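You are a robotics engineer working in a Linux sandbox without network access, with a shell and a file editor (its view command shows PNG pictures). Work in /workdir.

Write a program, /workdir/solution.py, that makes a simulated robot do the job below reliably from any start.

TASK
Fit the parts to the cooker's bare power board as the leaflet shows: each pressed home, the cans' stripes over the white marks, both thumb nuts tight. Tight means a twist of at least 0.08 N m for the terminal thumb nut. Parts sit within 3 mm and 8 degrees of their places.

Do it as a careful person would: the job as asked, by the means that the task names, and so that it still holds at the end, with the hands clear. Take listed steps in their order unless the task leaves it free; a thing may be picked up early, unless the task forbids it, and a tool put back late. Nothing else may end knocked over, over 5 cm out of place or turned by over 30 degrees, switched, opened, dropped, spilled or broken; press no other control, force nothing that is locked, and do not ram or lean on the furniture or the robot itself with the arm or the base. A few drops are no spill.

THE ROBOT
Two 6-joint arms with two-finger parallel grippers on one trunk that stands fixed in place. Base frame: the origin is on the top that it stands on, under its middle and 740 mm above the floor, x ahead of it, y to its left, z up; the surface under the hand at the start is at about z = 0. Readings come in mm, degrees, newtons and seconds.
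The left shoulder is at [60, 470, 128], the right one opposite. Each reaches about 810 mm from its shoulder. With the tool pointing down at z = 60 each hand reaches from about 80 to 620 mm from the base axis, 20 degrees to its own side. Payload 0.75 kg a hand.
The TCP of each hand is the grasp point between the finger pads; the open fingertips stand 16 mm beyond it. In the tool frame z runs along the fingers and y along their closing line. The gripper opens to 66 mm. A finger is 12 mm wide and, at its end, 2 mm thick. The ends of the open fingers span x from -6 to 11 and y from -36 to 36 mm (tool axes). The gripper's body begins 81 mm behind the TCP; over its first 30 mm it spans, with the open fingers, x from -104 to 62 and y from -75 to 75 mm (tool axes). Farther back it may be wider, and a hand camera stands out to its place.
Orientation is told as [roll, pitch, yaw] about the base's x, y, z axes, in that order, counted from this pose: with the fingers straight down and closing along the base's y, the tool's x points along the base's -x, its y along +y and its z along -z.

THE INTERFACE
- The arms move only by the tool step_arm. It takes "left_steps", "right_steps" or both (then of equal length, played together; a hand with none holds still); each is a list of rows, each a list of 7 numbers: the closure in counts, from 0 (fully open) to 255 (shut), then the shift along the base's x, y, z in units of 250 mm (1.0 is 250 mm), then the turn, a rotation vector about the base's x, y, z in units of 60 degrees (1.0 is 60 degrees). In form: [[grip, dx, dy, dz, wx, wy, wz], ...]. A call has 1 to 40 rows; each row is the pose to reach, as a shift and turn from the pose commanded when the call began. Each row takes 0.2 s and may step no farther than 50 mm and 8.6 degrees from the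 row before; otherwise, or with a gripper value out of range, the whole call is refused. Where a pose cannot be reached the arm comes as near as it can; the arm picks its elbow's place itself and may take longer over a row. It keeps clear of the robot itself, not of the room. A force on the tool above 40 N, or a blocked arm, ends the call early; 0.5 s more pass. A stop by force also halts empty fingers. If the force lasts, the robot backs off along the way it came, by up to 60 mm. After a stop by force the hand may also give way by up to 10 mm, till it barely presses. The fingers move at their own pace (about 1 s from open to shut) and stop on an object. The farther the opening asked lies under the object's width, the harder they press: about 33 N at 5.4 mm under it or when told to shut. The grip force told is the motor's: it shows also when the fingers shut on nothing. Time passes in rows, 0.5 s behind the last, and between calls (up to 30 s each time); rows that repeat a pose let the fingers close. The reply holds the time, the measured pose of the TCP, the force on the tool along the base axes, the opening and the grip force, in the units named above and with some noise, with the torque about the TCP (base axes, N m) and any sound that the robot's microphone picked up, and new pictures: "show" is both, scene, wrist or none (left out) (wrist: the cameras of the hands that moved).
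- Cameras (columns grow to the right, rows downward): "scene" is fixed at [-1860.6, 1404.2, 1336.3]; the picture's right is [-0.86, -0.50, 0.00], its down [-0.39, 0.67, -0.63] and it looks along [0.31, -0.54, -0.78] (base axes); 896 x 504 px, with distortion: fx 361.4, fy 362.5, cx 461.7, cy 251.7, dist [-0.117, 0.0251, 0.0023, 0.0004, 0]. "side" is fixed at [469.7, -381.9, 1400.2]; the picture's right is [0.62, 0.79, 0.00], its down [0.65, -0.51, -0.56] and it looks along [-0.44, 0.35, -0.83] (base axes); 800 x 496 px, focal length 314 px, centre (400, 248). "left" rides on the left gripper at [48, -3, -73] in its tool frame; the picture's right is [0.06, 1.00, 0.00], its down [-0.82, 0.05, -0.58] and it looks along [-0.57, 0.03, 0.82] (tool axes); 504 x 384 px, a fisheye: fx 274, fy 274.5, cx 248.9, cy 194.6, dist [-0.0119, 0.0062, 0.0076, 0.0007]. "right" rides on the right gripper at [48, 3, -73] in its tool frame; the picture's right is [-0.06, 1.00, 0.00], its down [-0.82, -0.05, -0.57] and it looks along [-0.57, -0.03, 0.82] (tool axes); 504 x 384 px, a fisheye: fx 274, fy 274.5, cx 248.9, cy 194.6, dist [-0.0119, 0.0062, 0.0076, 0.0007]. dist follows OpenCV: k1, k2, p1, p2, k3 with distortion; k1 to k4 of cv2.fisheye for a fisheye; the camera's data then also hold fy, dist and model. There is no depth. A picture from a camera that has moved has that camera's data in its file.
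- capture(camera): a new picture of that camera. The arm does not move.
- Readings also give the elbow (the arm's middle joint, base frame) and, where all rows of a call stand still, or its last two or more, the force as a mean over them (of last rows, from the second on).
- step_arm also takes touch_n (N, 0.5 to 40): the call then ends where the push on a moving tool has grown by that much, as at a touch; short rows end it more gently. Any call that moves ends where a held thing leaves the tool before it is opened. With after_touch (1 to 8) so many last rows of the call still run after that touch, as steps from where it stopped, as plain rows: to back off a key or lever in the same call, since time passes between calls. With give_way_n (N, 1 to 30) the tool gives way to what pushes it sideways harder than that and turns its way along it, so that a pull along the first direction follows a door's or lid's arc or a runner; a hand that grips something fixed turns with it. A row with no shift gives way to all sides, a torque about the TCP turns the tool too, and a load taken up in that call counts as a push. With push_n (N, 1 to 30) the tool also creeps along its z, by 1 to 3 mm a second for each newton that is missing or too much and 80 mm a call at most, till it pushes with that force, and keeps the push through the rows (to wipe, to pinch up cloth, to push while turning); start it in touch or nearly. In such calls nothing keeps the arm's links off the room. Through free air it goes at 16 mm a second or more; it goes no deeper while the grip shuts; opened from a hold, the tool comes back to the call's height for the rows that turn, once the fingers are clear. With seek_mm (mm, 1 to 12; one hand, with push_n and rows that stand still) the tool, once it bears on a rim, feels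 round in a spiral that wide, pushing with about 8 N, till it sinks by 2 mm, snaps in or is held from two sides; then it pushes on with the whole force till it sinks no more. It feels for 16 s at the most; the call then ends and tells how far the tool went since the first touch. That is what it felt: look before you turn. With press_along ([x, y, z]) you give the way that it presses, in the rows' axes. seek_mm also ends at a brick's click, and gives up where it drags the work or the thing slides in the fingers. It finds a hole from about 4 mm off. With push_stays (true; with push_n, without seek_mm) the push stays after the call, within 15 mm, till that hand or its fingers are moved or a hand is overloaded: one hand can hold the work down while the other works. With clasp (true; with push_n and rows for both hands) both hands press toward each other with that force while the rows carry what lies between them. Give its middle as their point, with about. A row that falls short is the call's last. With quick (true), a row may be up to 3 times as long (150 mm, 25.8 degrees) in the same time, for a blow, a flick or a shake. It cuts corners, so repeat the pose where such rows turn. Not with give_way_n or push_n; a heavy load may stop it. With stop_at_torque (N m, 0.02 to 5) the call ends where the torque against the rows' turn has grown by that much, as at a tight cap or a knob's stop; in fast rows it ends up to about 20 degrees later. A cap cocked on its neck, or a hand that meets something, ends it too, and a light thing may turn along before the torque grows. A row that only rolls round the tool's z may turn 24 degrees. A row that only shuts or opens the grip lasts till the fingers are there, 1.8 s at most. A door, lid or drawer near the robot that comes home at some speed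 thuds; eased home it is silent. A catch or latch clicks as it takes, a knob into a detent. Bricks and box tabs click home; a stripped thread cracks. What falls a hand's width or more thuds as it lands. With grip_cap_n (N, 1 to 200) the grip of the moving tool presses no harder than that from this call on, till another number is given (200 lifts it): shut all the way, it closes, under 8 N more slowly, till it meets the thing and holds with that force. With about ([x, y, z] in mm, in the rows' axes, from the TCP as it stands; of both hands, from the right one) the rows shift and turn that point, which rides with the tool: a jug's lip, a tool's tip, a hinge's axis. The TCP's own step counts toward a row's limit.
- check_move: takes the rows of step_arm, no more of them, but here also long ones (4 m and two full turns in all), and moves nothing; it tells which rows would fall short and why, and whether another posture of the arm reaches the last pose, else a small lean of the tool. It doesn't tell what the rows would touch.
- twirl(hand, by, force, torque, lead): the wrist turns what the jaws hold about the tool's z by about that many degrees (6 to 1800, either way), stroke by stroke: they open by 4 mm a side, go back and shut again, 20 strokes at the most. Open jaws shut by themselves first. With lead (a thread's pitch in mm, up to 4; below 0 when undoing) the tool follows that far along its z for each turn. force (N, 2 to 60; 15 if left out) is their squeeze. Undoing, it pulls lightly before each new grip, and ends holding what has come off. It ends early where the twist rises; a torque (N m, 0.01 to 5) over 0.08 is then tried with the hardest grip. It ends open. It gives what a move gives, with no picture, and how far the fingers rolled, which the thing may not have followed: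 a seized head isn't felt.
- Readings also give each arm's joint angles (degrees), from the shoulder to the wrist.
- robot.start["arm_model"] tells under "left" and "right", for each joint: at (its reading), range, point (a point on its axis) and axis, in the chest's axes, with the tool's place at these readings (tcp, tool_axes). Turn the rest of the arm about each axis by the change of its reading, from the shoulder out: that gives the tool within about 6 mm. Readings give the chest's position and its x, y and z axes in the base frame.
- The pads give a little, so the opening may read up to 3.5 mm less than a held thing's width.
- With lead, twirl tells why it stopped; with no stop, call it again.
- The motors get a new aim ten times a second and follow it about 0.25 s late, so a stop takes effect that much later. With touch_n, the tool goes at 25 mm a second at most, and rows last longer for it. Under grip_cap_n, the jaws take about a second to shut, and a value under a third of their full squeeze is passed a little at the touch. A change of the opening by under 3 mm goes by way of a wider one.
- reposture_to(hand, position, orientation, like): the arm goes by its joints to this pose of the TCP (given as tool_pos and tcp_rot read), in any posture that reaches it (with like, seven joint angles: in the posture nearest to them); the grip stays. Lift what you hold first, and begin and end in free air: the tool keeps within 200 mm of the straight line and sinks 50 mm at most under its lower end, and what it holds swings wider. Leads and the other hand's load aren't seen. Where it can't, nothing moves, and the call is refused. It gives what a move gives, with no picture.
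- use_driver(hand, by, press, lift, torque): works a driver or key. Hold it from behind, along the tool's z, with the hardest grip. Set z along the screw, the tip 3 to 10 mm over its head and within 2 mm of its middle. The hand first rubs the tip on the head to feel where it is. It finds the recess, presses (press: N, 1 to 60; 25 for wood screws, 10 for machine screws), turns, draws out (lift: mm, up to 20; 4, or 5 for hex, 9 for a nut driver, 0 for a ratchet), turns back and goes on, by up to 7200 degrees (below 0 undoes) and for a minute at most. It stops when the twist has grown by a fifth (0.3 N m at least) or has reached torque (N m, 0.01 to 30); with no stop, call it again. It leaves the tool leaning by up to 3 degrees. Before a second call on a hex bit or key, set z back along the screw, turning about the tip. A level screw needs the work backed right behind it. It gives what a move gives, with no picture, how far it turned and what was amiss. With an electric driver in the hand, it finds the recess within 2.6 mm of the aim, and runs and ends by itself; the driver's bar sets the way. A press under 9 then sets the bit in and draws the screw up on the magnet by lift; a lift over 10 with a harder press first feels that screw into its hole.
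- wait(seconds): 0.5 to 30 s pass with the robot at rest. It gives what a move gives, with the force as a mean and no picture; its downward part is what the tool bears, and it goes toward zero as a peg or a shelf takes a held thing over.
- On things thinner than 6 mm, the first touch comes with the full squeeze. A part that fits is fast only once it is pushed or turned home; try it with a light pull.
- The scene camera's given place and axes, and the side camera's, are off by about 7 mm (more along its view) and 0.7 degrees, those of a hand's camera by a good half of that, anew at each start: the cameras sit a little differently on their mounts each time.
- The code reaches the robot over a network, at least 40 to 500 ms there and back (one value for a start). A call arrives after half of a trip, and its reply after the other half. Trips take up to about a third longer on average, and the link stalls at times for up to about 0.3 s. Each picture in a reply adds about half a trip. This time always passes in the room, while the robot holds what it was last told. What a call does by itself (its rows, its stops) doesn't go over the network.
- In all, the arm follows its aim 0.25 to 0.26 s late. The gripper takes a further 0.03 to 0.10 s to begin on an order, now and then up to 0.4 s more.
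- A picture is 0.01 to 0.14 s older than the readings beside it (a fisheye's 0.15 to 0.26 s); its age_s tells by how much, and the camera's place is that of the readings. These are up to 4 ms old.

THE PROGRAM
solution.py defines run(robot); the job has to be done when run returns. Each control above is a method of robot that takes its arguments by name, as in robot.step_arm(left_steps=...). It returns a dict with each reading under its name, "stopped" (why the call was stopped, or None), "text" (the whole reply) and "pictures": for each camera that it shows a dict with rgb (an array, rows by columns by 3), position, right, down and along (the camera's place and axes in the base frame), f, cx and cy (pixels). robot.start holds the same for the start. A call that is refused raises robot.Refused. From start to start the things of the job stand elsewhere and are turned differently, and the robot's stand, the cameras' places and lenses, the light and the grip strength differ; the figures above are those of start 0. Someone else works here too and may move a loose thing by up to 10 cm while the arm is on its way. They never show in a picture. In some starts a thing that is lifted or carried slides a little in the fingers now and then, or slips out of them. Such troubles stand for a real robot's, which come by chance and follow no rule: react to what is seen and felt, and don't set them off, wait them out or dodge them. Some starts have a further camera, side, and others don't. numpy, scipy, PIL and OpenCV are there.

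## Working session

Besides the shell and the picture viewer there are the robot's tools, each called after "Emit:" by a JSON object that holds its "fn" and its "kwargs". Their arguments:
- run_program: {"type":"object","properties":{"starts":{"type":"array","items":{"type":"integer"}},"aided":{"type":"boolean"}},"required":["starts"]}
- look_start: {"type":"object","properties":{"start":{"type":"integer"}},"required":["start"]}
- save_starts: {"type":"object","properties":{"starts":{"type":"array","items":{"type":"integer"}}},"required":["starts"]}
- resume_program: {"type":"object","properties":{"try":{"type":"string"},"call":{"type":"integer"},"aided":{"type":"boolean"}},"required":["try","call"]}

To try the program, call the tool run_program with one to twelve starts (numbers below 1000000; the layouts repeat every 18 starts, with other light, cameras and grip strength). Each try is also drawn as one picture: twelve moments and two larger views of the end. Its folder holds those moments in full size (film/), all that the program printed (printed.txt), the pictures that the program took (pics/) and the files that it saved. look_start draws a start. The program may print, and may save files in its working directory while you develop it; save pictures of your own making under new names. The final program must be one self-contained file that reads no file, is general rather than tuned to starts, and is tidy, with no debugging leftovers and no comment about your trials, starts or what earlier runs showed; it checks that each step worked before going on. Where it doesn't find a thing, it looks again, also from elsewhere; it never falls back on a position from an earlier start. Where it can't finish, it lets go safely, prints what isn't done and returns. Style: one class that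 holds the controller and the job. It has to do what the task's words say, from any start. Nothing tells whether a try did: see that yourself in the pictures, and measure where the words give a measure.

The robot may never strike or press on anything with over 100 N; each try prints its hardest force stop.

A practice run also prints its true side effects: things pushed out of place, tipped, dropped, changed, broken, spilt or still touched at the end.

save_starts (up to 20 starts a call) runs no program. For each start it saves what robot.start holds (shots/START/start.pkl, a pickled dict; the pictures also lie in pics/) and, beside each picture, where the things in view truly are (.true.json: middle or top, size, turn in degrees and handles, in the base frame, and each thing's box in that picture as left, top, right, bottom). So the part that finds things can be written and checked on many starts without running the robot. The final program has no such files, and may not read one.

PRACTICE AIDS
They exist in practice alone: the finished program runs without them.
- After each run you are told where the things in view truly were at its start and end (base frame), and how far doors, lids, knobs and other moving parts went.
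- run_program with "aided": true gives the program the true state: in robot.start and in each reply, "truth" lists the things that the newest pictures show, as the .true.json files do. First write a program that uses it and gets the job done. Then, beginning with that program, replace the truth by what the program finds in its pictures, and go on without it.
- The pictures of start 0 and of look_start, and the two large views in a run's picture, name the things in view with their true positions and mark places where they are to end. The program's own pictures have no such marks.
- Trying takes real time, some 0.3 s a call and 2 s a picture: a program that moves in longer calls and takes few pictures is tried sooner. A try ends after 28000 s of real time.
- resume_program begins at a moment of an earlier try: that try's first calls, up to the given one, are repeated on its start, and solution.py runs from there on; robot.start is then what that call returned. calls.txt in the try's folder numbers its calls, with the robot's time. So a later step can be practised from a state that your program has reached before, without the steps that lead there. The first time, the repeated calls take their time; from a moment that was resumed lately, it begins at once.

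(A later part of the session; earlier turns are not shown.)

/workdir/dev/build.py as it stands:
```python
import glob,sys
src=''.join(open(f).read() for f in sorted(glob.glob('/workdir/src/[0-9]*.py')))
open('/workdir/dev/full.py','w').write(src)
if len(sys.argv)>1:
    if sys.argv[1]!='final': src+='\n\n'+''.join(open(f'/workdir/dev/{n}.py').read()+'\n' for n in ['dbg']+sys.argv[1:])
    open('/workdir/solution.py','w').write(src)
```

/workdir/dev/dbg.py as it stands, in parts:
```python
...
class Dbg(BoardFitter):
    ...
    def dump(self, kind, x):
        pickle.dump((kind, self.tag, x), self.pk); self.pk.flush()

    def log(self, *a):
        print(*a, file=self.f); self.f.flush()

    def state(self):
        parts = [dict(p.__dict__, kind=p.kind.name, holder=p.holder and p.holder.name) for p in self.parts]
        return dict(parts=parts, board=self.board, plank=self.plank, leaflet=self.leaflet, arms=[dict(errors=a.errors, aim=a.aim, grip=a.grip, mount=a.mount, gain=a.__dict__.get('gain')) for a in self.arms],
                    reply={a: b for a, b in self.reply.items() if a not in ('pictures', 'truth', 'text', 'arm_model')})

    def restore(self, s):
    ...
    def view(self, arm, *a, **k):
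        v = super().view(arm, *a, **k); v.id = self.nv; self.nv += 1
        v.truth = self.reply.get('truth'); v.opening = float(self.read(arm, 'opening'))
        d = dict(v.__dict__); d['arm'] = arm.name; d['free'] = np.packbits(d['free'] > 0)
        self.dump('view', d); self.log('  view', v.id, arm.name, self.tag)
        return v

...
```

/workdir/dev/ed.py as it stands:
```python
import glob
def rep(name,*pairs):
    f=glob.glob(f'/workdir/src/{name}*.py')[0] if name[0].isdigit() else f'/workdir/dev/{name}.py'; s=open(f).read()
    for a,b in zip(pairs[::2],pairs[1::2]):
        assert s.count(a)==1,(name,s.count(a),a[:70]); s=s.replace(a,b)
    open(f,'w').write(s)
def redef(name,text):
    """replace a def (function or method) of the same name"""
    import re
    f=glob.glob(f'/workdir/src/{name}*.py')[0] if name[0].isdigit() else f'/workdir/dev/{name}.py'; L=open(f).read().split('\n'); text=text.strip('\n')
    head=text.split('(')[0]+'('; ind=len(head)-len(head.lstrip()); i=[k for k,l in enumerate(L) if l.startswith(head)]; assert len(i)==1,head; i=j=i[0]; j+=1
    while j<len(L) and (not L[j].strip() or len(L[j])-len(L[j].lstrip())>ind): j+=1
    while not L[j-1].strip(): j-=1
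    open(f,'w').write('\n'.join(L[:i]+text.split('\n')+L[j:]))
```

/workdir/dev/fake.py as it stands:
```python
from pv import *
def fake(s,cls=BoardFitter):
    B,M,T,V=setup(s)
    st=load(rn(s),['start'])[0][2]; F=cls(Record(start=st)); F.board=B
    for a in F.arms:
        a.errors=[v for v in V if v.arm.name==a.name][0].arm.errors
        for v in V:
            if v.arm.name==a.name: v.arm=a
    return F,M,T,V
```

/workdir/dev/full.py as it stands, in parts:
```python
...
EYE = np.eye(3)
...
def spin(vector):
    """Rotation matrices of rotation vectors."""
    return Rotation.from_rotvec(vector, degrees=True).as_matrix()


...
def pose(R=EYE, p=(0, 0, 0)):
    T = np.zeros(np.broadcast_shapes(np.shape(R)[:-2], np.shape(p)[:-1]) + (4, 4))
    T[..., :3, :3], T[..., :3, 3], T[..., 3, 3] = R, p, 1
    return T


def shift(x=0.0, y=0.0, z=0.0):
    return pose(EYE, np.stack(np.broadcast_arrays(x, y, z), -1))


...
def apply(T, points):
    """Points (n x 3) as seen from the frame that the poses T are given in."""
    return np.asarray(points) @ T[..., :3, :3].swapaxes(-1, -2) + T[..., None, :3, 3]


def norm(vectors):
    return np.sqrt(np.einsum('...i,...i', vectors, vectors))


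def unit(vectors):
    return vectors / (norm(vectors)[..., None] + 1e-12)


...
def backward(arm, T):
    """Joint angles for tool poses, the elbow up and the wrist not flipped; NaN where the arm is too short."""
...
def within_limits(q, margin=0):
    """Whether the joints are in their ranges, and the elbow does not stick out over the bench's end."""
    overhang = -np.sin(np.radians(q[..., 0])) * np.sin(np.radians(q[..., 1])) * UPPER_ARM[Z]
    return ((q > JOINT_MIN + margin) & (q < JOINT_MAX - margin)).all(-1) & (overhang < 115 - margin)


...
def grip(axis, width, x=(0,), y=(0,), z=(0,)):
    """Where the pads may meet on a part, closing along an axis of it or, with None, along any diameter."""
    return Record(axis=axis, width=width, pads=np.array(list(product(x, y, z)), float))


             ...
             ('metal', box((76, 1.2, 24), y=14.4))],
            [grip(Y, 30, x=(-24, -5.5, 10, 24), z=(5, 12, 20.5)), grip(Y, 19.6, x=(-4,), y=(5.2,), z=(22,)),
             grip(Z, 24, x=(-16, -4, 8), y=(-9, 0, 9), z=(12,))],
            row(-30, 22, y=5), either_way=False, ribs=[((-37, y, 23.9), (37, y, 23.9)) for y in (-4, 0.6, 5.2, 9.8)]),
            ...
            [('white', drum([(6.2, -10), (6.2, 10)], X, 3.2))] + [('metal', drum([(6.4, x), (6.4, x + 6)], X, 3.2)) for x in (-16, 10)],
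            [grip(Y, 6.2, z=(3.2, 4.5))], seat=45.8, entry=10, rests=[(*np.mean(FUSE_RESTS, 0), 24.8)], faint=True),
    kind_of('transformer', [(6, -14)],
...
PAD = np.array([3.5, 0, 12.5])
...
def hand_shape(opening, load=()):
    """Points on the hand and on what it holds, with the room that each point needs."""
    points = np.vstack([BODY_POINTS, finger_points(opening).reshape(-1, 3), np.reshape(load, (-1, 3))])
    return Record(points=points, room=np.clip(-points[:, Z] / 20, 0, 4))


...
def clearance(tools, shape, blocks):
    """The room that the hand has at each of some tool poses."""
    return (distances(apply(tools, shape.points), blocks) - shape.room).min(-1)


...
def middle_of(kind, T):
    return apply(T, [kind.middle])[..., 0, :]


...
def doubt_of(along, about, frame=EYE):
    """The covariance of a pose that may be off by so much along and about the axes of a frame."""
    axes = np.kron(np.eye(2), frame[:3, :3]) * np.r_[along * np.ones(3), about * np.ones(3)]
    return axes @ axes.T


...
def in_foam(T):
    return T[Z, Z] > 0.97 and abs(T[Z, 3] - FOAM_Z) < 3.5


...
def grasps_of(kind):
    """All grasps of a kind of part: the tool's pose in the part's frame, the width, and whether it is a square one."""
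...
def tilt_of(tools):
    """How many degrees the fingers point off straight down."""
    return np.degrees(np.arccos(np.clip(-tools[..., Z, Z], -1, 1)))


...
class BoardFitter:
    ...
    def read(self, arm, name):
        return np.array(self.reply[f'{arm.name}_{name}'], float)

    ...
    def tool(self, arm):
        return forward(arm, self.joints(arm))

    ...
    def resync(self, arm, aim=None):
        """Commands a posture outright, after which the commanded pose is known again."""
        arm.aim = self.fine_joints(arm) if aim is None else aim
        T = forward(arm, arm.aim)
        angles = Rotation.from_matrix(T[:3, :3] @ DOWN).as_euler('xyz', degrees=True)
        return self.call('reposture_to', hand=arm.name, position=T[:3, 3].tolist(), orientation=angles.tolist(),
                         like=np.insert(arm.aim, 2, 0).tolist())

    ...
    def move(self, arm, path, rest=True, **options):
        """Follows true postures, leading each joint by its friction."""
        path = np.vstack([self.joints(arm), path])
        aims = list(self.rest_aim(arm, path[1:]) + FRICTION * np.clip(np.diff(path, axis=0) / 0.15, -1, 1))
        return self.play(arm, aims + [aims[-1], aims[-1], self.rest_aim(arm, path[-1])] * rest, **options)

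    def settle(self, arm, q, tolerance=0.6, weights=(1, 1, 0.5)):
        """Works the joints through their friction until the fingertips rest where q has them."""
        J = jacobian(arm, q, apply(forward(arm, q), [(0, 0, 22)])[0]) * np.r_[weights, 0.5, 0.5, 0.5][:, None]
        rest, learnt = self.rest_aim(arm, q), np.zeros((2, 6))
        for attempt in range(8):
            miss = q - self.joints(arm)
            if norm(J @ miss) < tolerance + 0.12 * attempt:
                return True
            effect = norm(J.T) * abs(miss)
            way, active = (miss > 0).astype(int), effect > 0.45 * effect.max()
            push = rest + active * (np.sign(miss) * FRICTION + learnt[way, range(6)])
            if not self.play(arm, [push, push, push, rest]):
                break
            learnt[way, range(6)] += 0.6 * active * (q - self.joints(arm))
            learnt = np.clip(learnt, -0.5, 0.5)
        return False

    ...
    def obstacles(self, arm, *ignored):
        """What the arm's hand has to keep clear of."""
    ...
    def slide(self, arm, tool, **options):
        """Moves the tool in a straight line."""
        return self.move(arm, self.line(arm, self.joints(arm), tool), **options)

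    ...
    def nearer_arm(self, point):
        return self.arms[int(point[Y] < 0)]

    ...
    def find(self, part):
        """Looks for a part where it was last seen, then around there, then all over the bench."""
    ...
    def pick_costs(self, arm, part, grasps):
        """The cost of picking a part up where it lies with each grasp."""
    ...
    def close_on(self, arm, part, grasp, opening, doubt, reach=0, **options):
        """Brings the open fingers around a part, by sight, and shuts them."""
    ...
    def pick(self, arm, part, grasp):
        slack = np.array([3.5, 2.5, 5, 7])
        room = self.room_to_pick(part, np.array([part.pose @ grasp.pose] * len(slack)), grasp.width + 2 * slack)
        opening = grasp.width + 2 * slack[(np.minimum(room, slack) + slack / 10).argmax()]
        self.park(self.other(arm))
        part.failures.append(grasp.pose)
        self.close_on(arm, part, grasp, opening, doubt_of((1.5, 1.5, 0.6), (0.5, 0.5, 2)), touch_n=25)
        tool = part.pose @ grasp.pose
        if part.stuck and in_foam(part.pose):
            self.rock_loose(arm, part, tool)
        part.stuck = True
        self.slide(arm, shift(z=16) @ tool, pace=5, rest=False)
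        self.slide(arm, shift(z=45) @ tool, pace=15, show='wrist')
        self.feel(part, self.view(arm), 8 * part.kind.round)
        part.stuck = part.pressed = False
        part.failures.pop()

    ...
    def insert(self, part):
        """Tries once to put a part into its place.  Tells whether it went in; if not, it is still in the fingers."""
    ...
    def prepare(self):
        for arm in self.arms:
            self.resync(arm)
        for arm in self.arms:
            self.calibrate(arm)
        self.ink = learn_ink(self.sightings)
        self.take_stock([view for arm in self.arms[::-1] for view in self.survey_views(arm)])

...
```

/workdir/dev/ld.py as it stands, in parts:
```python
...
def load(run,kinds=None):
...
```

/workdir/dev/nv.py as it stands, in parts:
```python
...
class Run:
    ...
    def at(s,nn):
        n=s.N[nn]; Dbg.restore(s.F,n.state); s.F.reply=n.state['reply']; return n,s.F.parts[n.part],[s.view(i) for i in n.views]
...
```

```bash
cd /workdir/dev; ./M 20:48 71 92 'chain|take|TROUBLE|!|examine'; ./M 20:52 79 100 'chain|take|TROUBLE|!|examine';  ./M 20:54 77 105 'chain|take|TROUBLE|!|examine'; ./M 20:62 88 100 'chain|take|TROUBLE|!|examine'; echo; ./M 20:49 142 156;  ./M 20:50 176 190; ./M 20:54 172 184
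```

```text
n74 chain L 7 (w20 t0 p[-4 5 22]) picktilt 20
n76 TROUBLE why=the left hand missed the heat sink
n79 chain LRL 27.9 (w30 t30 p[24 0 20]) (w30 t90 p[-24 0 5]) (w20 t0 p[-4 5 22]) picktilt 38
n81 take off=[0.5 0.3 -0.9] opening=29.20
n83 chain LRL 22.9 (w30 t30 p[24 0 22]) (w30 t90 p[-24 0 5]) (w20 t0 p[-4 5 22])
n84 examine d[0.1 -0.3 -0.2] r[0 0 0] T[4 2 0] tilt 46 sure=True slid=False sc=[160.4 57.8]
n86 take off=[0.1 -0.1 0.5] opening=29.30
n88 chain RL 12.9 (w30 t90 p[-23 0 4]) (w20 t0 p[-4 5 22])
n89 examine d[-1 1.8 -1.2] r[0 -1 0] T[6 2 1] tilt 41 sure=True slid=False sc=[385.1 71.4]
n91 take off=[0.2 -0.4 0.3] opening=19.30
n82 chain L 4.3 (w20 t0 p[-4 5 22]) picktilt 18
n84 take off=[-0.2 -0.7 -0.7] opening=0.00
n85 TROUBLE why=the left hand missed the heat sink
n88 chain LR 18.8 (w24 t90 p[-16 9 12]) (w20 t15 p[-4 5 22]) picktilt 30
n90 take off=[0.6 0.4 -1] opening=23.20
n92 chain LR 21 (w24 t90 p[-16 11 12]) (w20 t30 p[-4 5 22])
n93 examine d[1.4 1.6 -0.8] r[1 0 -2] T[5 2 0] tilt 44 sure=True slid=False sc=[306.9 64.8]
n95 take off=[0 0.7 -0.1] opening=19.20
n97 chain R 4.9 (w20 t30 p[-4 5 22])
n80 chain LRL 26.9 (w30 t45 p[-6 0 12]) (w30 t135 p[-24 0 5]) (w20 t15 p[-4 5 22]) picktilt 40
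n82 take off=[0.3 0.3 0.2] opening=29.10
n84 chain LRL 24.1 (w30 t47 p[-6 0 12]) (w30 t135 p[-24 0 5]) (w20 t15 p[-4 5 22])
n85 examine d[0.7 -1.6 0.7] r[-1 0 0] T[-2 1 0] tilt 99 sure=True slid=False sc=[160.2 63.9]
n87 take off=[0 -0.2 0] opening=29.20
n89 chain RL 14.1 (w30 t135 p[-24 0 5]) (w20 t15 p[-4 5 22])
n90 examine d[1.3 1.1 0.2] r[0 0 0] T[-2 1 -1] tilt 45 sure=True slid=False sc=[319.3 73.9]
n92 TROUBLE why=the left hand missed the heat sink
n93 chain RL 14.1 (w30 t135 p[-24 0 5]) (w20 t15 p[-4 5 22])
n94 examine d[1.2 1 -0.5] r[0 0 0] T[-4 1 -1] tilt 44 sure=True slid=False sc=[318.5 74.7]
n96 take off=[-1.2 -0.2 -0.3] opening=19.00
n98 chain L 2.9 (w20 t15 p[-3 6 22])
n91 chain L 3.9 (w20 t0 p[-4 5 22]) picktilt 1
! l pick/close_on/creep the force on the tool changed by as much as was asked
n93 TROUBLE why=the left hand missed the heat sink
n96 chain L 6 (w30 t0 p[-6 0 20]) picktilt 1
n98 take off=[0.5 -0.2 0.2] opening=29.00
n100 chain L 2.8 (w30 t1 p[-6 0 20])

n143 inspect at[93 -14 25] up[0 0 1] T[0 -1 0] tilt 15 sc=17 sh=0.69 lead=inf
n145 chain R 0.8 (w6 t0 p[0 0 4]) picktilt 0
n146 pregrasp d[0.6 0.6 -0.2] r[0 0 1] T[-1 0 0] tilt 15 sh=0.77 opening=20.20
! r pick/close_on/creep right hand out of reach, approached as far as the arm can: row 3 (row 3: the arm would meet the robot's bo
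n147 TROUBLE why=the right hand missed the fuse
n148 inspect at[93 -15 24] up[0 0 1] T[0 0 1] tilt 15 sc=27 sh=0.78 lead=inf
n150 chain L 7.1 (w6 t0 p[0 0 4]) picktilt 0
n151 pregrasp d[-1.1 0.9 -0.2] r[0 0 0] T[-1 -2 1] tilt 15 sh=0.87 opening=20.20
n152 take off=[0.3 0.3 -0.9] opening=5.20
n153 feel d[-0.5 0.1 -0.3] r[0 0 0] T[-1 -1 2] tilt 15 sc=0 sh=0.60
n154 chain L 1.6 (w6 t0 p[0 0 6])
n156 feel d[0 0.1 0] r[0 0 0] T[-1 0 1] tilt 15 sc=11 sh=0.75
n177 again d[-0.6 0.2 0.3] r[0 0 0] T[-10 -1 1] tilt 15 sc=22 sh=0.73
n179 chain R 0.2 (w6 t0 p[0 0 4]) picktilt 0
n180 pregrasp d[0.7 0.3 -0.1] r[0 0 0] T[-11 0 1] tilt 15 sh=0.72 opening=20.20
n181 take off=[-0.5 0 -1.7] opening=0.00
n182 TROUBLE why=the right hand missed the fuse
n183 inspect at[103 36 24] up[0 0 1] T[-10 -1 1] tilt 15 sc=25 sh=0.76 lead=inf
n185 chain L 6.4 (w6 t0 p[0 0 4]) picktilt 0
n186 pregrasp d[0.3 -0.3 -0.1] r[0 0 0] T[-10 0 1] tilt 15 sh=0.82 opening=20.20
n187 take off=[-0.3 0.1 0.8] opening=5.10
n188 feel d[0.1 0.1 0] r[0 0 0] T[-10 0 1] tilt 16 sc=3 sh=0.70
n189 chain L 1.5 (w6 t0 p[0 0 4])
n173 again d[0 0.4 0.6] r[0 0 1] T[-3 1 -2] tilt 15 sc=28 sh=0.72
n175 chain R 0.2 (w6 t0 p[0 0 4]) picktilt 0
n176 pregrasp d[0.9 0.1 -0.2] r[0 0 0] T[-3 2 -1] tilt 15 sh=0.79 opening=20.20
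n177 take off=[0.6 -0.2 -1.2] opening=0.00
n178 TROUBLE why=the right hand missed the fuse
n179 inspect at[146 34 27] up[0 0 1] T[-3 1 -2] tilt 15 sc=26 sh=0.72 lead=inf
n181 chain L 6.4 (w6 t0 p[0 0 4]) picktilt 0
n182 pregrasp d[0 0 -0.3] r[0 0 0] T[-3 1 -2] tilt 15 sh=0.74 opening=20.20
n183 take off=[0.6 0 0.6] opening=5.10
n184 feel d[-0.1 0 0] r[0 0 0] T[-3 1 -2] tilt 15 sc=1 sh=0.65
```

```bash
cd /workdir/dev; ./M 20:48 175 194; ./M 20:51 187 206;  ./M 20:49 202 245 . 'anchor|hover|===='
```

```text
n176 again d[0.4 0.2 0.1] r[1 0 -2] T[4 2 0] tilt 90 sc=110 sh=0.77
n178 chain LR 17.8 (w12 t105 p[0 0 4]) (w12 t0 p[0 0 16]) picktilt 19
n179 pregrasp d[-0.2 -0.2 -1.1] r[0 0 0] T[3 1 0] tilt 90 sh=0.80 opening=17.50
! l pick/close_on/creep the force on the tool changed by as much as was asked
n180 TROUBLE why=the left hand missed the blue can
n181 inspect at[222 292 7] up[-0.7 0.7 0] T[4 1 -1] tilt 90 sc=117 sh=0.74 lead=27.49
n183 chain LR 22.8 (w12 t105 p[0 0 4]) (w12 t0 p[0 0 16]) picktilt 20
n184 pregrasp d[-0.1 -0.4 -0.8] r[0 0 0] T[3 1 0] tilt 90 sh=0.85 opening=17.50
n185 take off=[-0.1 -0.6 -0.5] opening=11.20
n186 feel d[-0.6 -0.3 0.4] r[2 2 9] T[3 1 0] tilt 91 sc=70 sh=0.77
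n187 chain LR 10.6 (w12 t107 p[0 0 3]) (w12 t0 p[0 0 16])
n188 examine d[0.6 0.6 -0.6] r[-1 -1 0] T[5 2 1] tilt 47 sure=True slid=False sc=[18.8 67.6]
n189 pregrasp d[0.6 -0.6 0] r[0 0 0] T[5 1 2] tilt 47 sh=0.82 opening=18.50
n190 take off=[0.5 0 1.2] opening=11.30
n191 feel d[-0.8 -0.1 0.4] r[0 -2 0] T[5 1 1] tilt 47 sc=13 sh=0.86
n192 chain R 0.7 (w12 t2 p[1 0 15])
n194 feel d[0.1 0 -0.1] r[0 0 0] T[6 0 1] tilt 2 sc=34 sh=0.86
n188 again d[0 0.1 0.2] r[0 0 0] T[2 3 1] tilt 90 sc=127 sh=0.79
n190 chain RL 16.4 (w12 t105 p[0 0 4]) (w12 t0 p[0 0 16]) picktilt 20
n191 pregrasp d[-0.2 -0.1 0] r[0 -2 0] T[2 3 1] tilt 90 sh=0.91 opening=17.50
n192 TROUBLE why=the right hand missed the blue can
n193 inspect at[367 -302 17] up[-0.3 1 -0.1] T[2 3 1] tilt 90 sc=130 sh=0.81 lead=34.48
n195 chain RL 19.6 (w12 t120 p[0 0 10]) (w12 t0 p[0 0 16]) picktilt 27
n196 pregrasp d[-0.3 0 0.4] r[0 -1 0] T[2 3 1] tilt 90 sh=0.81 opening=17.50
n197 take off=[-0.9 -0.1 -0.4] opening=10.90
n198 feel d[-0.2 0.1 0.1] r[-1 0 2] T[2 3 1] tilt 90 sc=50 sh=0.84
n199 chain RL 16.9 (w12 t119 p[0 1 10]) (w12 t0 p[0 0 16])
n200 examine d[1.6 -0.4 0.9] r[-1 0 0] T[2 2 0] tilt 44 sure=True slid=False sc=[21.6 63.1]
n201 pregrasp d[0.1 0.3 0.3] r[0 0 0] T[2 2 1] tilt 44 sh=0.80 opening=18.50
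n202 take off=[-0.2 1.9 -1.6] opening=10.90
n203 feel d[-0.3 -0.1 -0.2] r[0 -2 0] T[2 2 0] tilt 44 sc=38 sh=0.66
n204 chain L 0.8 (w12 t2 p[1 0 18])
n206 feel d[0.2 0 0.1] r[0 1 0] T[2 1 -1] tilt 1 sc=46 sh=0.72
n203 candidates blue can found=[(39, 28, 207)]
n204 inspect at[30 209 7] up[-0.2 1 0] T[-6 -2 -2] tilt 90 sc=124 sh=0.78 lead=28.86
n205 misfit beside=334.34 above=-34.78 turned=96.89
n206 chain LR 11.1 (w12 t105 p[0 0 4]) (w12 t0 p[0 0 16]) picktilt 13
n207 pregrasp d[-0.4 -0.2 0.4] r[0 0 0] T[-6 -3 -1] tilt 90 sh=0.85 opening=26.50
n208 take off=[-0.4 -0.5 0.3] opening=11.10
n209 feel d[-0.3 0 -0.2] r[3 0 -1] T[-6 -3 -2] tilt 91 sc=123 sh=0.79
n210 chain LR 10.3 (w12 t108 p[0 -1 3]) (w12 t0 p[0 0 16])
n211 examine d[-2 -0.5 -0.6] r[-3 -1 0] T[1 1 0] tilt 39 sure=True slid=False sc=[32.7 66.1]
n212 pregrasp d[0.5 0.9 -0.8] r[0 0 0] T[0 0 0] tilt 39 sh=0.69 opening=18.50
n213 take off=[0 0 -1] opening=11.10
n214 feel d[-0.2 -0.3 -0.1] r[-1 2 0] T[0 2 1] tilt 39 sc=80 sh=0.84
n215 chain R 0.5 (w12 t2 p[0 0 18])
n217 feel d[-0.1 0 0] r[0 0 0] T[2 0 0] tilt 1 sc=51 sh=0.85
n220 feel d[-0.2 0 -0.1] r[0 2 0] T[2 0 0] tilt 1 sc=56 sh=0.85
n222 push force=1 off=[0.7 -0.4 4.7]
n223 push force=8 off=[0.9 -0.5 2.2]
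n224 push force=13 off=[0.7 -0.6 -0.4]
n225 push force=17 off=[0.6 -0.9 -0.6]
n226 push force=21 off=[0.6 -1 -0.6]
n227 push force=25 off=[0.7 -1 -0.7]
n231 inspect at[162 -108 52] up[0 0 1] T[2 0 0] tilt 0 sc=55 sh=0.84 lead=12.44
n232 misfit beside=2.39 above=-0.35 turned=10.45
n233 push force=1 off=[0.6 0.5 2.2]
n234 push force=8 off=[0.4 0.5 -0.4]
n235 push force=13 off=[0.5 0.4 -0.5]
n236 push force=17 off=[0.5 0.4 -0.6]
n237 push force=21 off=[0.7 0.5 -0.6]
n238 push force=25 off=[0.7 0.7 -0.7]
n239 pressed home name=blue can height=-0.67 sounds=
n243 again d[0.1 0.3 0.2] r[0 0 0] T[2 0 0] tilt 0 sc=49 sh=0.85
n244 chain R 0.4 (w12 t0 p[0 0 10]) picktilt 1
n245 pregrasp d[-0.2 -0.2 0] r[0 0 0] T[2 0 0] tilt 0 sh=0.84 opening=26.50
```

```bash
cd /workdir/dev; ./M 20:49 245 275 . 'anchor|hover|===='; grep -h "robot's bo" ../runs/020_*/log.txt | grep -v '^!' | cut -c1-330; sed -n '/^n191 /,/^n192 /p' ../runs/020_start51/log.txt | cut -c1-150; sed -n '/^n179 /,/^n180 /p' ../runs/020_start48/log.txt | cut -c1-150; cat t_plan.py | cut -c1-250
```

```text
n245 pregrasp d[-0.2 -0.2 0] r[0 0 0] T[2 0 0] tilt 0 sh=0.84 opening=26.50
n246 take off=[-0.3 0.1 -0.2] opening=11.10
n247 feel d[0.1 -0.1 0] r[0 1 0] T[2 0 -1] tilt 0 sc=50 sh=0.85
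n248 chain R 0.5 (w12 t1 p[0 0 10])
n250 feel d[0 0 0] r[0 0 0] T[1 0 0] tilt 1 sc=52 sh=0.86
n253 feel d[-0.2 0 -0.1] r[0 2 0] T[2 0 -1] tilt 1 sc=59 sh=0.86
n255 push force=1 off=[0 1.4 3.3]
n256 push force=8 off=[-0.2 1.3 0.7] sounds=snap
n259 sits d[0.1 0 0.6] r[1 -3 0] T[2 -2 -1] tilt 3 sc=48 sh=0.83 flipped=36.26
  #268 760s r pick/close_on/creep [89.9, -3.4, 43.0] [-1.6, -2.4, 91.3] F [0.7, 6.9, 3.1] op 20.0 0.1 touch_n=25 right hand out of reach, approached as far as the arm can: row 3 (row 3: the arm would meet the robot's body; short by 8.0 mm and 1.0 degrees)
n191 #368 pregrasp d[-0.2 -0.1 -0.0] r[0.4 -1.5 -0.0] TRUE[1.8 2.9 1.0] tilt 90 share=0.91 opening=17.50
  #369 1008s r pick/close_on/creep [383.8, -287.7, 44.8] [17.8, 10.2, 48.3] F [1.3, 0.8, -0.4] op 17.9 0.1  
  #370 1009s r pick/close_on/creep/settle [383.5, -288.1, 44.1] [17.9, 10.5, 48.3] F [2.1, 1.6, -0.9] op 17.9 0.0  
  #371 1011s r pick/close_on/creep/settle [384.3, -288.5, 43.5] [17.8, 10.2, 48.3] F [-1.9, -0.7, -3.2] op 17.9 0.0  
  #372 1014s r pick/close_on/creep [381.2, -289.0, 35.3] [17.5, 9.9, 48.1] F [2.8, -0.9, 6.5] op 18.2 0.6 touch_n=25 
  #373 1015s r pick/close_on/creep/settle [381.2, -289.0, 35.3] [17.5, 9.9, 48.1] F [8.3, 2.2, 7.7] op 18.2 0.4  
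  #374 1017s r pick/close_on/creep/settle [381.2, -289.0, 35.3] [17.4, 9.9, 48.0] F [3.1, -0.5, 6.5] op 18.2 0.8  
  #375 1019s r pick/close_on/creep/settle [381.1, -289.0, 35.4] [17.4, 10.0, 47.7] F [0.3, -2.1, 2.5] op 17.9 0.1  
  #376 1021s r pick/close_on/creep/settle [381.1, -289.0, 35.4] [17.4, 9.9, 47.9] F [7.7, 1.9, 5.9] op 18.2 0.3  
  #377 1023s r pick/close_on/creep/settle [381.1, -289.1, 35.3] [17.5, 9.8, 47.6] F [-4.5, -3.0, 3.9] op 18.2 0.5  
  #378 1024s r pick/close_on/creep/settle [380.9, -288.9, 35.5] [17.4, 9.9, 47.9] F [-4.5, -3.7, 1.5] op 17.9 0.0  
  #379 1026s r pick/close_on/creep/settle [380.9, -289.0, 35.4] [17.5, 9.8, 47.8] F [-7.7, -3.7, -0.1] op 17.9 0.0  
  #380 1028s r pick/close_on/creep/settle [380.9, -288.3, 35.5] [17.4, 9.9, 48.1] F [-2.5, -2.0, 3.3] op 18.2 0.4  
  #381 1029s r pick/close_on/withdraw/set_opening [380.9, -288.3, 35.5] [17.4, 9.8, 48.1] F [-0.4, -0.8, 2.7] op 18.2 0.1  
  #382 1032s r close_on/withdraw/slide [392.4, -289.7, 74.6] [17.5, 9.7, 48.4] F [-2.7, -0.3, -1.5] op 17.9 0.1  
n192 #382 TROUBLE  why=the right hand missed the blue can
n179 #367 pregrasp d[-0.2 -0.2 -1.1] r[-0.1 0.0 0.1] TRUE[2.9 1.0 0.2] tilt 90 share=0.80 opening=17.50
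  #368 883s l pick/close_on/creep [239.4, 304.5, 30.0] [-13.6, 13.3, 16.6] F [-1.1, 1.3, -5.0] op 17.3 0.1  
  #369 885s l pick/close_on/creep [239.4, 300.9, 22.6] [-14.0, 12.9, 16.3] F [0.3, 2.0, 4.6] op 17.3 0.1 touch_n=25 stopped in row 4 (left hand): the 
! #369 l pick/close_on/creep stopped in row 4 (left hand): the force on the tool changed by as much as was asked; the commanded pose now lies on the r
  #370 885s l creep/relax/resync [239.5, 300.9, 22.7] [-14.0, 12.9, 16.2] F [0.3, -0.2, 1.1] op 17.1 0.1  
  #371 886s r creep/relax/resync [344.5, -416.5, 212.9] [-0.9, -3.9, 10.8] F [0.2, -0.6, -1.0] op 8.3 0.0  
  #372 887s l pick/close_on/withdraw/set_opening [239.5, 300.9, 22.7] [-14.0, 12.9, 16.2] F [0.3, -0.3, -0.9] op 17.1 0.1  
  #373 890s l close_on/withdraw/slide [245.6, 311.9, 59.7] [-14.3, 12.4, 16.0] F [-3.3, 1.9, -1.0] op 17.3 0.1  
n180 #373 TROUBLE  why=the left hand missed the blue can
from ld import *
st,SC=pickle.load(open('scenes.pkl','rb'))
for s in eval(sys.argv[1]):
    F=BoardFitter(Record(start=st)); F.board=F.plank=SC[s].board; F.leaflet=SC[s].leaflet; t0=time.time(); line=''
    for p,T in zip(F.parts,SC[s].poses): p.pose=T
    for p in F.parts:
        if len(sys.argv)<3 or p.kind.name in sys.argv[2].split(','):
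            g=grasps_of(p.kind); H=[(a,cheapest(g,F.pick_costs(a,p,g),400)) for a in F.arms]; c=F.plan(p,H)
            nm=''.join(w[:2] for w in p.kind.name.split())
            if c is None: line+=' %s:NONE%s'%(nm,[len(h[1]) for h in H])
            else: line+=' %s:%s%.0f'%(nm,''.join(a.name[0].upper() for a in c.arms),c.cost)+('(%.0f/%.0f)'%(tilt_of(p.pose@c.grasps[0].pose),tilt_of(c.grasps[-1].pose)) if tilt_of(c.grasps[-1].pose)>20 else '')
        p.pose=F.board@p.place; p.fitted=True
    print(s,'%.0fs'%(time.time()-t0),line,flush=True)
```

```bash
cd /workdir/dev; python3 - <<'E'
from ed import *
rep('20',''' grip(Y, 19.6, x=(-4,), y=(5.2,), z=(22,)),
             grip(Z, 24''',''' grip(Z, 24''','z=(3.2, 4.5))','z=(2.2,))')
rep('60','np.array([3.5, 2.5, 5, 7])','np.array([2.5, 4, 5.5, 7])','(np.minimum(room, slack) + slack / 10).argmax()','np.argmax(np.minimum(room, slack) - 4 / slack)')
rep('50','tolerance=0.6, weights=(1, 1, 0.5))','tolerance=0.6)','np.r_[weights, 0.5, 0.5, 0.5][:, None]','np.array([1, 1, 0.65, 0.5, 0.5, 0.5])[:, None]')
E
python3 build.py; (timeout 500 python3 t_plan.py "range(20,29)" "heat sink,fuse" > /tmp/p1.txt &); timeout 500 python3 t_plan.py "range(29,38)" "heat sink,fuse"; sleep 5; cat /tmp/p1.txt
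```

```text
29 0s  hesi:L5 fu:R2
30 0s  hesi:L4 fu:R5
31 0s  hesi:LR15 fu:R2
32 0s  hesi:L4 fu:R2
33 0s  hesi:L4 fu:R2
34 0s  hesi:RLR35 fu:L2
35 0s  hesi:L5 fu:L2
36 1s  hesi:LRL27 fu:R2
37 1s  hesi:LRL28 fu:L4
20 0s  hesi:RL37 fu:L2
21 0s  hesi:L8 fu:L4
22 1s  hesi:LRL23 fu:L4
23 0s  hesi:L4 fu:L2
24 0s  hesi:RL15 fu:R2
25 0s  hesi:RL20 fu:L2
26 0s  hesi:L4 fu:L2
27 0s  hesi:L5 fu:L2
28 0s  hesi:L4 fu:R2
```

```bash
cd /workdir/dev; python3 - <<'E'
from ed import *
rep('20','''x=(-16, -4, 8), y=(-9, 0, 9)''','x=(-28, -18, -4, 10, 20, 31), y=(-9, 0, 9)')
rep('t_plan',"""        p.pose=F.board@p.place""","""            if c and len(sys.argv)>3: line+=' '.join('(w%.0f t%.0f p%s)' % (g.width, tilt_of(g.pose), apply(g.pose, [PAD])[0].round().astype(int)) for g in c.grasps)+' pick %.1f tilt %.0f'%(c.grasps[0].cost,tilt_of(p.pose@c.grasps[0].pose))
        p.pose=F.board@p.place""")
E
python3 build.py; timeout 500 python3 t_plan.py "(20,22,24,25,31,34,36,37)" "heat sink" v; grep -h "chain" ../runs/019_start38/log.txt | grep "w30\|w24" | head -3; cat mk_scene.py | cut -c1-250
```

```text
20 0s  hesi:RL37(w30 t165 p[24  0  5]) (w30 t0 p[-6  0 20]) pick 22.8 tilt 46
22 0s  hesi:RL15(w24 t90 p[20  0 12]) (w30 t15 p[-6  0 20]) pick 1.9 tilt 15
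24 0s  hesi:RL15(w24 t90 p[10  0 12]) (w30 t15 p[-6  0 20]) pick 2.4 tilt 37
25 0s  hesi:LR17(w24 t90 p[-28  -9  12]) (w30 t15 p[-6  0 20]) pick 2.6 tilt 6
31 0s  hesi:LR15(w30 t180 p[-6  0  5]) (w30 t15 p[-6  0 20]) pick 0.7 tilt 0
34 0s  hesi:RLR33(w30 t60 p[-24   0  20]) (w24 t90 p[31 -9 12]) (w30 t15 p[-6  0 20]) pick 9.7 tilt 57
36 1s  hesi:LRL27(w30 t45 p[-6  0 12]) (w30 t135 p[-24   0   5]) (w30 t15 p[-6  0 20]) pick 2.7 tilt 39
37 0s  hesi:LR22(w24 t90 p[31  9 12]) (w30 t0 p[-6  0 20]) pick 9.1 tilt 55
n81 #175 chain RL 21.6 (w30 t165 p[24.0 0.0 5.0]) (w20 t0 p[-4.0 5.2 22.0]) picktilt 46 
n88 #200 chain LR 17.1 (w24 t90 p[-16.0 0.0 12.0]) (w30 t15 p[-5.5 0.0 20.5]) picktilt 30 
n92 #211 chain LR 15.0 (w24 t90 p[-16.1 -0.4 11.9]) (w30 t15 p[-5.5 0.0 20.5]) 
from fake import *
O=sum([pickle.load(open(f'/tmp/f{i}.pkl','rb')) for i in(0,1)],[]); SC={}
for s in range(20,38):
    F,M,T,V=fake(s); F.spot_parts=lambda *a:0; F.take_stock([v for v in V if v.tag=='survey']); B=F.board; P={}
    for x in O:
        if x.s==s: P.setdefault(x.name,[]).append(x.F)
    if s==30: P['yellow box']=[pose(turn(X,90),(90,-290,6.5))]
    for t in T:
        if kn(t['name'])=='nut': P.setdefault('nut',[]).append(pose(EYE,(*apply(M,[t['centre']])[0,:2],21)))
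    P['nut']=(P['nut']+[B@shift(-200,40,21)])[:2]
    for n,ps in {'transistor':[(235,-85,21)],'rectifier':[(175,25,21)],'varistor':[(-240,-30,21)],'clip':[(70,-119,19),(20,-119,19)],'fuse':[(-50,-120,21.6)]}.items(): P[n]=[B@shift(*p) for p in ps]
    SC[s]=Record(board=B,leaflet=F.leaflet,poses=[P[p.kind.name].pop(0) for p in F.parts])
st=load(rn(20),['start'])[0][2]
pickle.dump((st,SC),open('scenes.pkl','wb'))
```

```bash
cd /workdir/dev; sed -n '/^n198 /,/^n202 /p' ../runs/020_start65/log.txt | grep '^  #' | tail -6 | cut -c1-130;  sed -n '/^n87 /,/^n89 /p' ../runs/020_start46/log.txt | grep '^  #' | tail -4 | cut -c1-130; cat > /tmp/a.py <<'E'
import sys; sys.path.insert(0,'/workdir/dev')
from nv import *
R=Run('20:65')
for nn in (198,200,208,210):
    n,p,V=R.at(nn); print(nn,[(t['name'][:12],t['centre'],t['tilt']) for t in V[0].truth if any(w in t['name'] for w in ('board','nut','blue can'))])
print([t for t in V[0].truth if 'job' in t['name']])
for name in '20:65 20:46 20:62 20:48 20:49 20:54'.split():
    R=Run(name); F=R.F; out=[]
    for nn,n in R.N.items():
        if n.what=='take' and R.N[nn+1].what=='feel' and R.N[nn+1].n==n.n+2 and R.N[nn-2].what=='chain':
            n,p,V=R.at(nn); z0=middle_of(p.kind,p.pose)[2]; m=R.N[nn+1]; h=m.state['parts'][m.part]['holder']
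            out.append('%s %.1f %.0f'%(p.kind.name[:6],middle_of(p.kind,m.ref)[2]-z0,m.state['reply'][h+'_wrist_force'][2]))
    print(name,out)
E
timeout 300 python3 /tmp/a.py
```

```text
  #376 957s r pick/close_on/take/set_opening [228.7, -277.0, 44.2] [0.1, -1.1, 111.7] F [2.3, 3.1, 1.3] op 10.8 33.6  
  #377 959s r pick/slide [226.7, -277.2, 52.9] [0.9, -0.8, 111.5] F [4.6, 6.6, -31.0] op 10.8 32.7  
  #378 961s r pick/slide [224.9, -276.1, 81.1] [1.2, -0.9, 111.9] F [2.2, 8.0, -21.7] op 10.8 33.0  
  #379 964s r insert/go/travel [237.2, -236.4, 99.8] [0.6, -1.5, 74.8] F [7.9, 8.5, -0.2] op 0.0 25.6 quick=True stopped in row 5 
  #380 964s l travel/relax/resync [330.8, 424.7, 210.1] [0.7, 0.5, 21.1] F [-2.3, -0.1, -3.2] op 17.8 0.1  
  #381 966s r travel/relax/resync [237.1, -236.9, 99.5] [0.6, -1.6, 75.0] F [2.9, 3.2, 0.7] op 0.0 25.8  
  #210 573s l pick/close_on/take/set_opening [372.5, 182.0, 57.3] [-1.0, -17.1, -18.9] F [0.4, 0.6, -0.8] op 29.2 22.9  
  #211 574s l pick/slide [371.1, 184.1, 59.9] [-0.4, -15.9, -19.0] F [4.7, -2.1, -22.0] op 29.4 22.6  
  #212 576s l pick/slide [373.4, 181.7, 100.2] [-1.3, -17.5, -18.8] F [2.0, -0.9, 5.6] op 0.0 15.6  stopped in row 5 (left hand): 
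  #213 577s l slide/relax/resync [373.3, 181.3, 100.0] [-1.4, -17.5, -18.7] F [-0.8, -0.4, -3.1] op 0.0 15.7  
198 [('blue can cap', [213.0, -22.0, 49.0], 4), ('blue can cap', [232.0, -282.0, 28.0], 0), ('terminal thu', [213.0, 165.0, 27.0], 0), ('terminal thu', [308.0, -252.0, 27.0], 0), ('circuit boar', [263.0, -15.0, 38.0], 0)]
200 [('blue can cap', [211.0, -19.0, 67.0], 7), ('blue can cap', [229.0, -281.0, 62.0], 0), ('terminal thu', [212.0, 166.0, 33.0], 3), ('terminal thu', [305.0, -250.0, 58.0], 3), ('circuit boar', [261.0, -13.0, 56.0], 3), ('circuit job ', [256.0, -14.0, 34.0], 3), ('power board ', [566.0, -122.0, 133.0], 0)]
208 [('blue can cap', [215.0, -21.0, 49.0], 4), ('blue can cap', [234.0, -280.0, 29.0], 8), ('terminal thu', [214.0, 166.0, 27.0], 0), ('terminal thu', [311.0, -248.0, 27.0], 0), ('circuit boar', [265.0, -14.0, 38.0], 0), ('circuit job ', [260.0, -14.0, 16.0], 0), ('power board ', [566.0, -122.0, 133.0], 0)]
210 [('blue can cap', [213.0, -18.0, 67.0], 7), ('blue can cap', [231.0, -280.0, 62.0], 7), ('terminal thu', [213.0, 167.0, 33.0], 3), ('terminal thu', [307.0, -246.0, 57.0], 3), ('circuit boar', [263.0, -12.0, 55.0], 3), ('circuit job ', [258.0, -13.0, 33.0], 3), ('power board ', [566.0, -122.0, 133.0], 0)]
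[{'name': 'circuit job board', 'centre': [258.0, -13.0, 33.0], 'size': [600.0, 280.0, 32.0], 'yaw': -90.0, 'tilt': 3, 'foot_top_z': [0.0, 66.0]}]
20:65 ['rectif 44.6 -1', 'transi 44.1 -3', 'heat s 44.1 -2', 'clip 44.7 -2', 'clip 44.6 -4', 'fuse 44.1 -2', 'blue c 46.3 -1', 'blue c 37.0 -22', 'blue c 35.8 -24', 'blue c 31.7 -22']Traceback (most recent call last):
  File "/tmp/a.py", line 10, in <module>
    if n.what=='take' and R.N[nn+1].what=='feel' and R.N[nn+1].n==n.n+2 and R.N[nn-2].what=='chain':
                          ~~~^^^^^^
KeyError: 89
```

```bash
cd /workdir/dev; cat >> dbg.py <<'E'


def again(robot, run, cls=None):
    """fresh start, with the state after prepare() of an earlier run of the same start"""
    import glob
    for d in glob.glob(f'/workdir/runs/{run:03d}_start*'):
        f = open(d + '/log.pkl', 'rb'); st = pickle.load(f)[2]
        if all(np.allclose(st[k], robot.start[k], atol=0.25) for k in ('left_tool_pos', 'right_tool_pos')) and st['pictures']['left']['f'] == robot.start['pictures']['left']['f']: break
    else: raise SystemExit('no such start')
    F = (cls or Dbg)(robot)
    while 1:
        k, t, x = pickle.load(f)
        if k == 'prep': F.__dict__.update(x); F.dump('prep', x)
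        if k == 'note' and x.what.startswith('===='): break
    F.restore(x.state); F.reply = robot.start; F.number = int(d.split('start')[1])
    for a in F.arms: a.grip = 0; F.resync(a)
    return F
E
cat > e8.py <<'E'
def run(robot):
    F = again(robot, 20); part = F.parts[2] if F.number == 46 else [p for p in F.parts[11:13] if in_foam(p.pose)][0]; kind = part.kind
    F.find(part); arm = F.nearer_arm(part.pose[:3, 3]); g = grasps_of(kind); pads = apply(g.pose, [PAD])[:, 0]
    grasp = g[(F.pick_costs(arm, part, g) + abs(pads[:, Z] - (12 if F.number == 46 else 4)) / 2).argmin()]
    F.log('grasp', apply(grasp.pose, [PAD])[0], tilt_of(grasp.pose), grasp.width)
    F.close_on(arm, part, grasp, grasp.width + 12, doubt_of(1.5, 1)); tool = part.pose @ grasp.pose
    def rep(s):
        v = F.view(arm); t = min((t for t in v.truth if kind.name[:8] in t['name']), key=lambda t: norm(t['centre'] - tool[:3, 3]))
        F.log('X', s, 'hand tilt %.0f' % tilt_of(F.tool(arm)), 'F', F.read(arm, 'wrist_force'), F.read(arm, 'opening'), t['centre'], t['tilt'], t['yaw'], [t['centre'] for t in v.truth if 'job' in t['name']])
    for side in (1, -1):
        way = unit(side * tool[:3, Y] * (1, 1, 0)); pivot = part.pose[:3, 3] + way * grasp.width / 2; angles = np.arange(0, 55, 6)
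        tools = pose(spin(np.outer(angles, np.cross(EYE[Z], way))), pivot + (0, 0, 3)) @ shift(*-pivot) @ tool; path = backward(arm, tools)
        room = clearance(tools, hand_shape(part.width), F.obstacles(arm)); F.log('side', way @ part.pose[:3, :3], within_limits(path, -3), room)
        n = np.cumprod(within_limits(path, -3) & (room > -6)).sum()
        for a, q in zip(angles[:n], path):
            F.move(arm, [q], rest=False, pace=6, swing=3, show='wrist'); rep(a)
        F.slide(arm, shift(z=10) @ tools[n - 1], pace=5, rest=False, show='wrist'); rep('pull')
        if F.read(arm, 'wrist_force')[Z] > -9: break
        F.move(arm, path[:n][::-1], pace=8, swing=5, show='wrist'); rep('back')
    F.slide(arm, shift(z=15) @ F.tool(arm), pace=5, show='wrist'); rep('up')
E
python3 build.py e8; cat > /tmp/a.py <<'E'
import re,glob
out=[]
for f in sorted(glob.glob('/workdir/runs/0[12][90]_start*/log.txt')):
    L=[l for l in open(f) if l.startswith('  #')]
    for a,b,c in zip(L,L[1:],L[2:]):
        if 'take/set_op' in a and 'pick/slide' in b:
            g=lambda l:[eval(x) for x in re.findall(r'\[[^]]*\]',l)[:3]]
            A,B,C=g(a),g(b),g(c); out.append((B[2][2],round(B[0][2]-A[0][2],1),C[2][2],round(C[0][2]-A[0][2],1),f[-19:-8]))
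out.sort(); print(len(out)); print(*out[:45],sep=' ')
E
python3 /tmp/a.py
```

```text
273
(-32.6, 7.2, -1.8, 46.0, '020_start62') (-31.0, 8.7, -21.7, 36.9, '020_start65') (-30.4, 7.6, -23.6, 35.5, '020_start65') (-28.5, 5.2, -22.1, 31.4, '020_start65') (-24.0, 10.5, 6.6, 31.1, '019_start47') (-23.0, 5.3, 0.3, 45.0, '020_start49') (-22.0, 2.6, 5.6, 42.9, '020_start46') (-21.6, 10.5, 2.7, 17.6, '019_start47') (-21.3, 10.8, 5.3, 22.1, '019_start44') (-19.3, 12.7, 6.5, 39.9, '019_start47') (-19.0, 10.4, 0.8, 16.8, '019_start47') (-18.3, 8.1, -4.6, 34.4, '019_start38') (-17.7, 10.4, 5.2, 38.2, '019_start44') (-17.4, 10.3, 6.8, 21.7, '020_start62') (-15.8, 10.7, 5.1, 40.5, '019_start44') (-14.1, 13.4, 6.2, 37.5, '019_start47') (-13.5, 11.4, 7.0, 23.2, '019_start44') (-11.5, 15.1, -2.6, 45.2, '019_start39') (-10.8, 15.2, -3.5, 44.3, '019_start44') (-10.7, 15.3, -1.8, 45.7, '020_start48') (-10.7, 16.4, -2.1, 44.0, '019_start40') (-10.7, 16.4, -0.1, 46.4, '019_start39') (-10.6, 16.0, -1.9, 45.7, '020_start48') (-10.6, 16.6, -3.6, 44.8, '019_start45') (-10.4, 13.4, 2.3, 17.6, '019_start44') (-10.4, 16.0, -2.9, 44.4, '019_start43') (-10.4, 16.6, -3.2, 45.6, '020_start49') (-10.2, 16.4, -0.3, 45.3, '020_start54') (-10.1, 16.8, -1.6, 46.7, '019_start44') (-10.0, 15.5, -2.1, 45.3, '019_start38') (-10.0, 15.7, -2.7, 44.1, '020_start65') (-10.0, 16.0, -2.7, 44.2, '019_start45') (-10.0, 16.9, -0.3, 46.5, '019_start42') (-9.9, 14.2, -3.6, 43.0, '019_start45') (-9.9, 16.2, -2.7, 46.2, '019_start44') (-9.9, 16.6, -3.5, 45.7, '019_start40') (-9.8, 14.0, -3.5, 43.3, '019_start38') (-9.8, 16.0, -0.4, 44.7, '019_start43') (-9.8, 16.4, -0.4, 45.7, '019_start38') (-9.7, 16.7, -0.5, 45.8, '019_start47') (-9.7, 17.0, -1.1, 45.6, '019_start47') (-9.6, 15.2, -4.3, 44.1, '019_start44') (-9.6, 15.3, -3.7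, 44.8, '019_start38') (-9.5, 15.3, -4.2, 44.3, '019_start45') (-9.5, 15.8, -0.7, 45.9, '019_start38')
```

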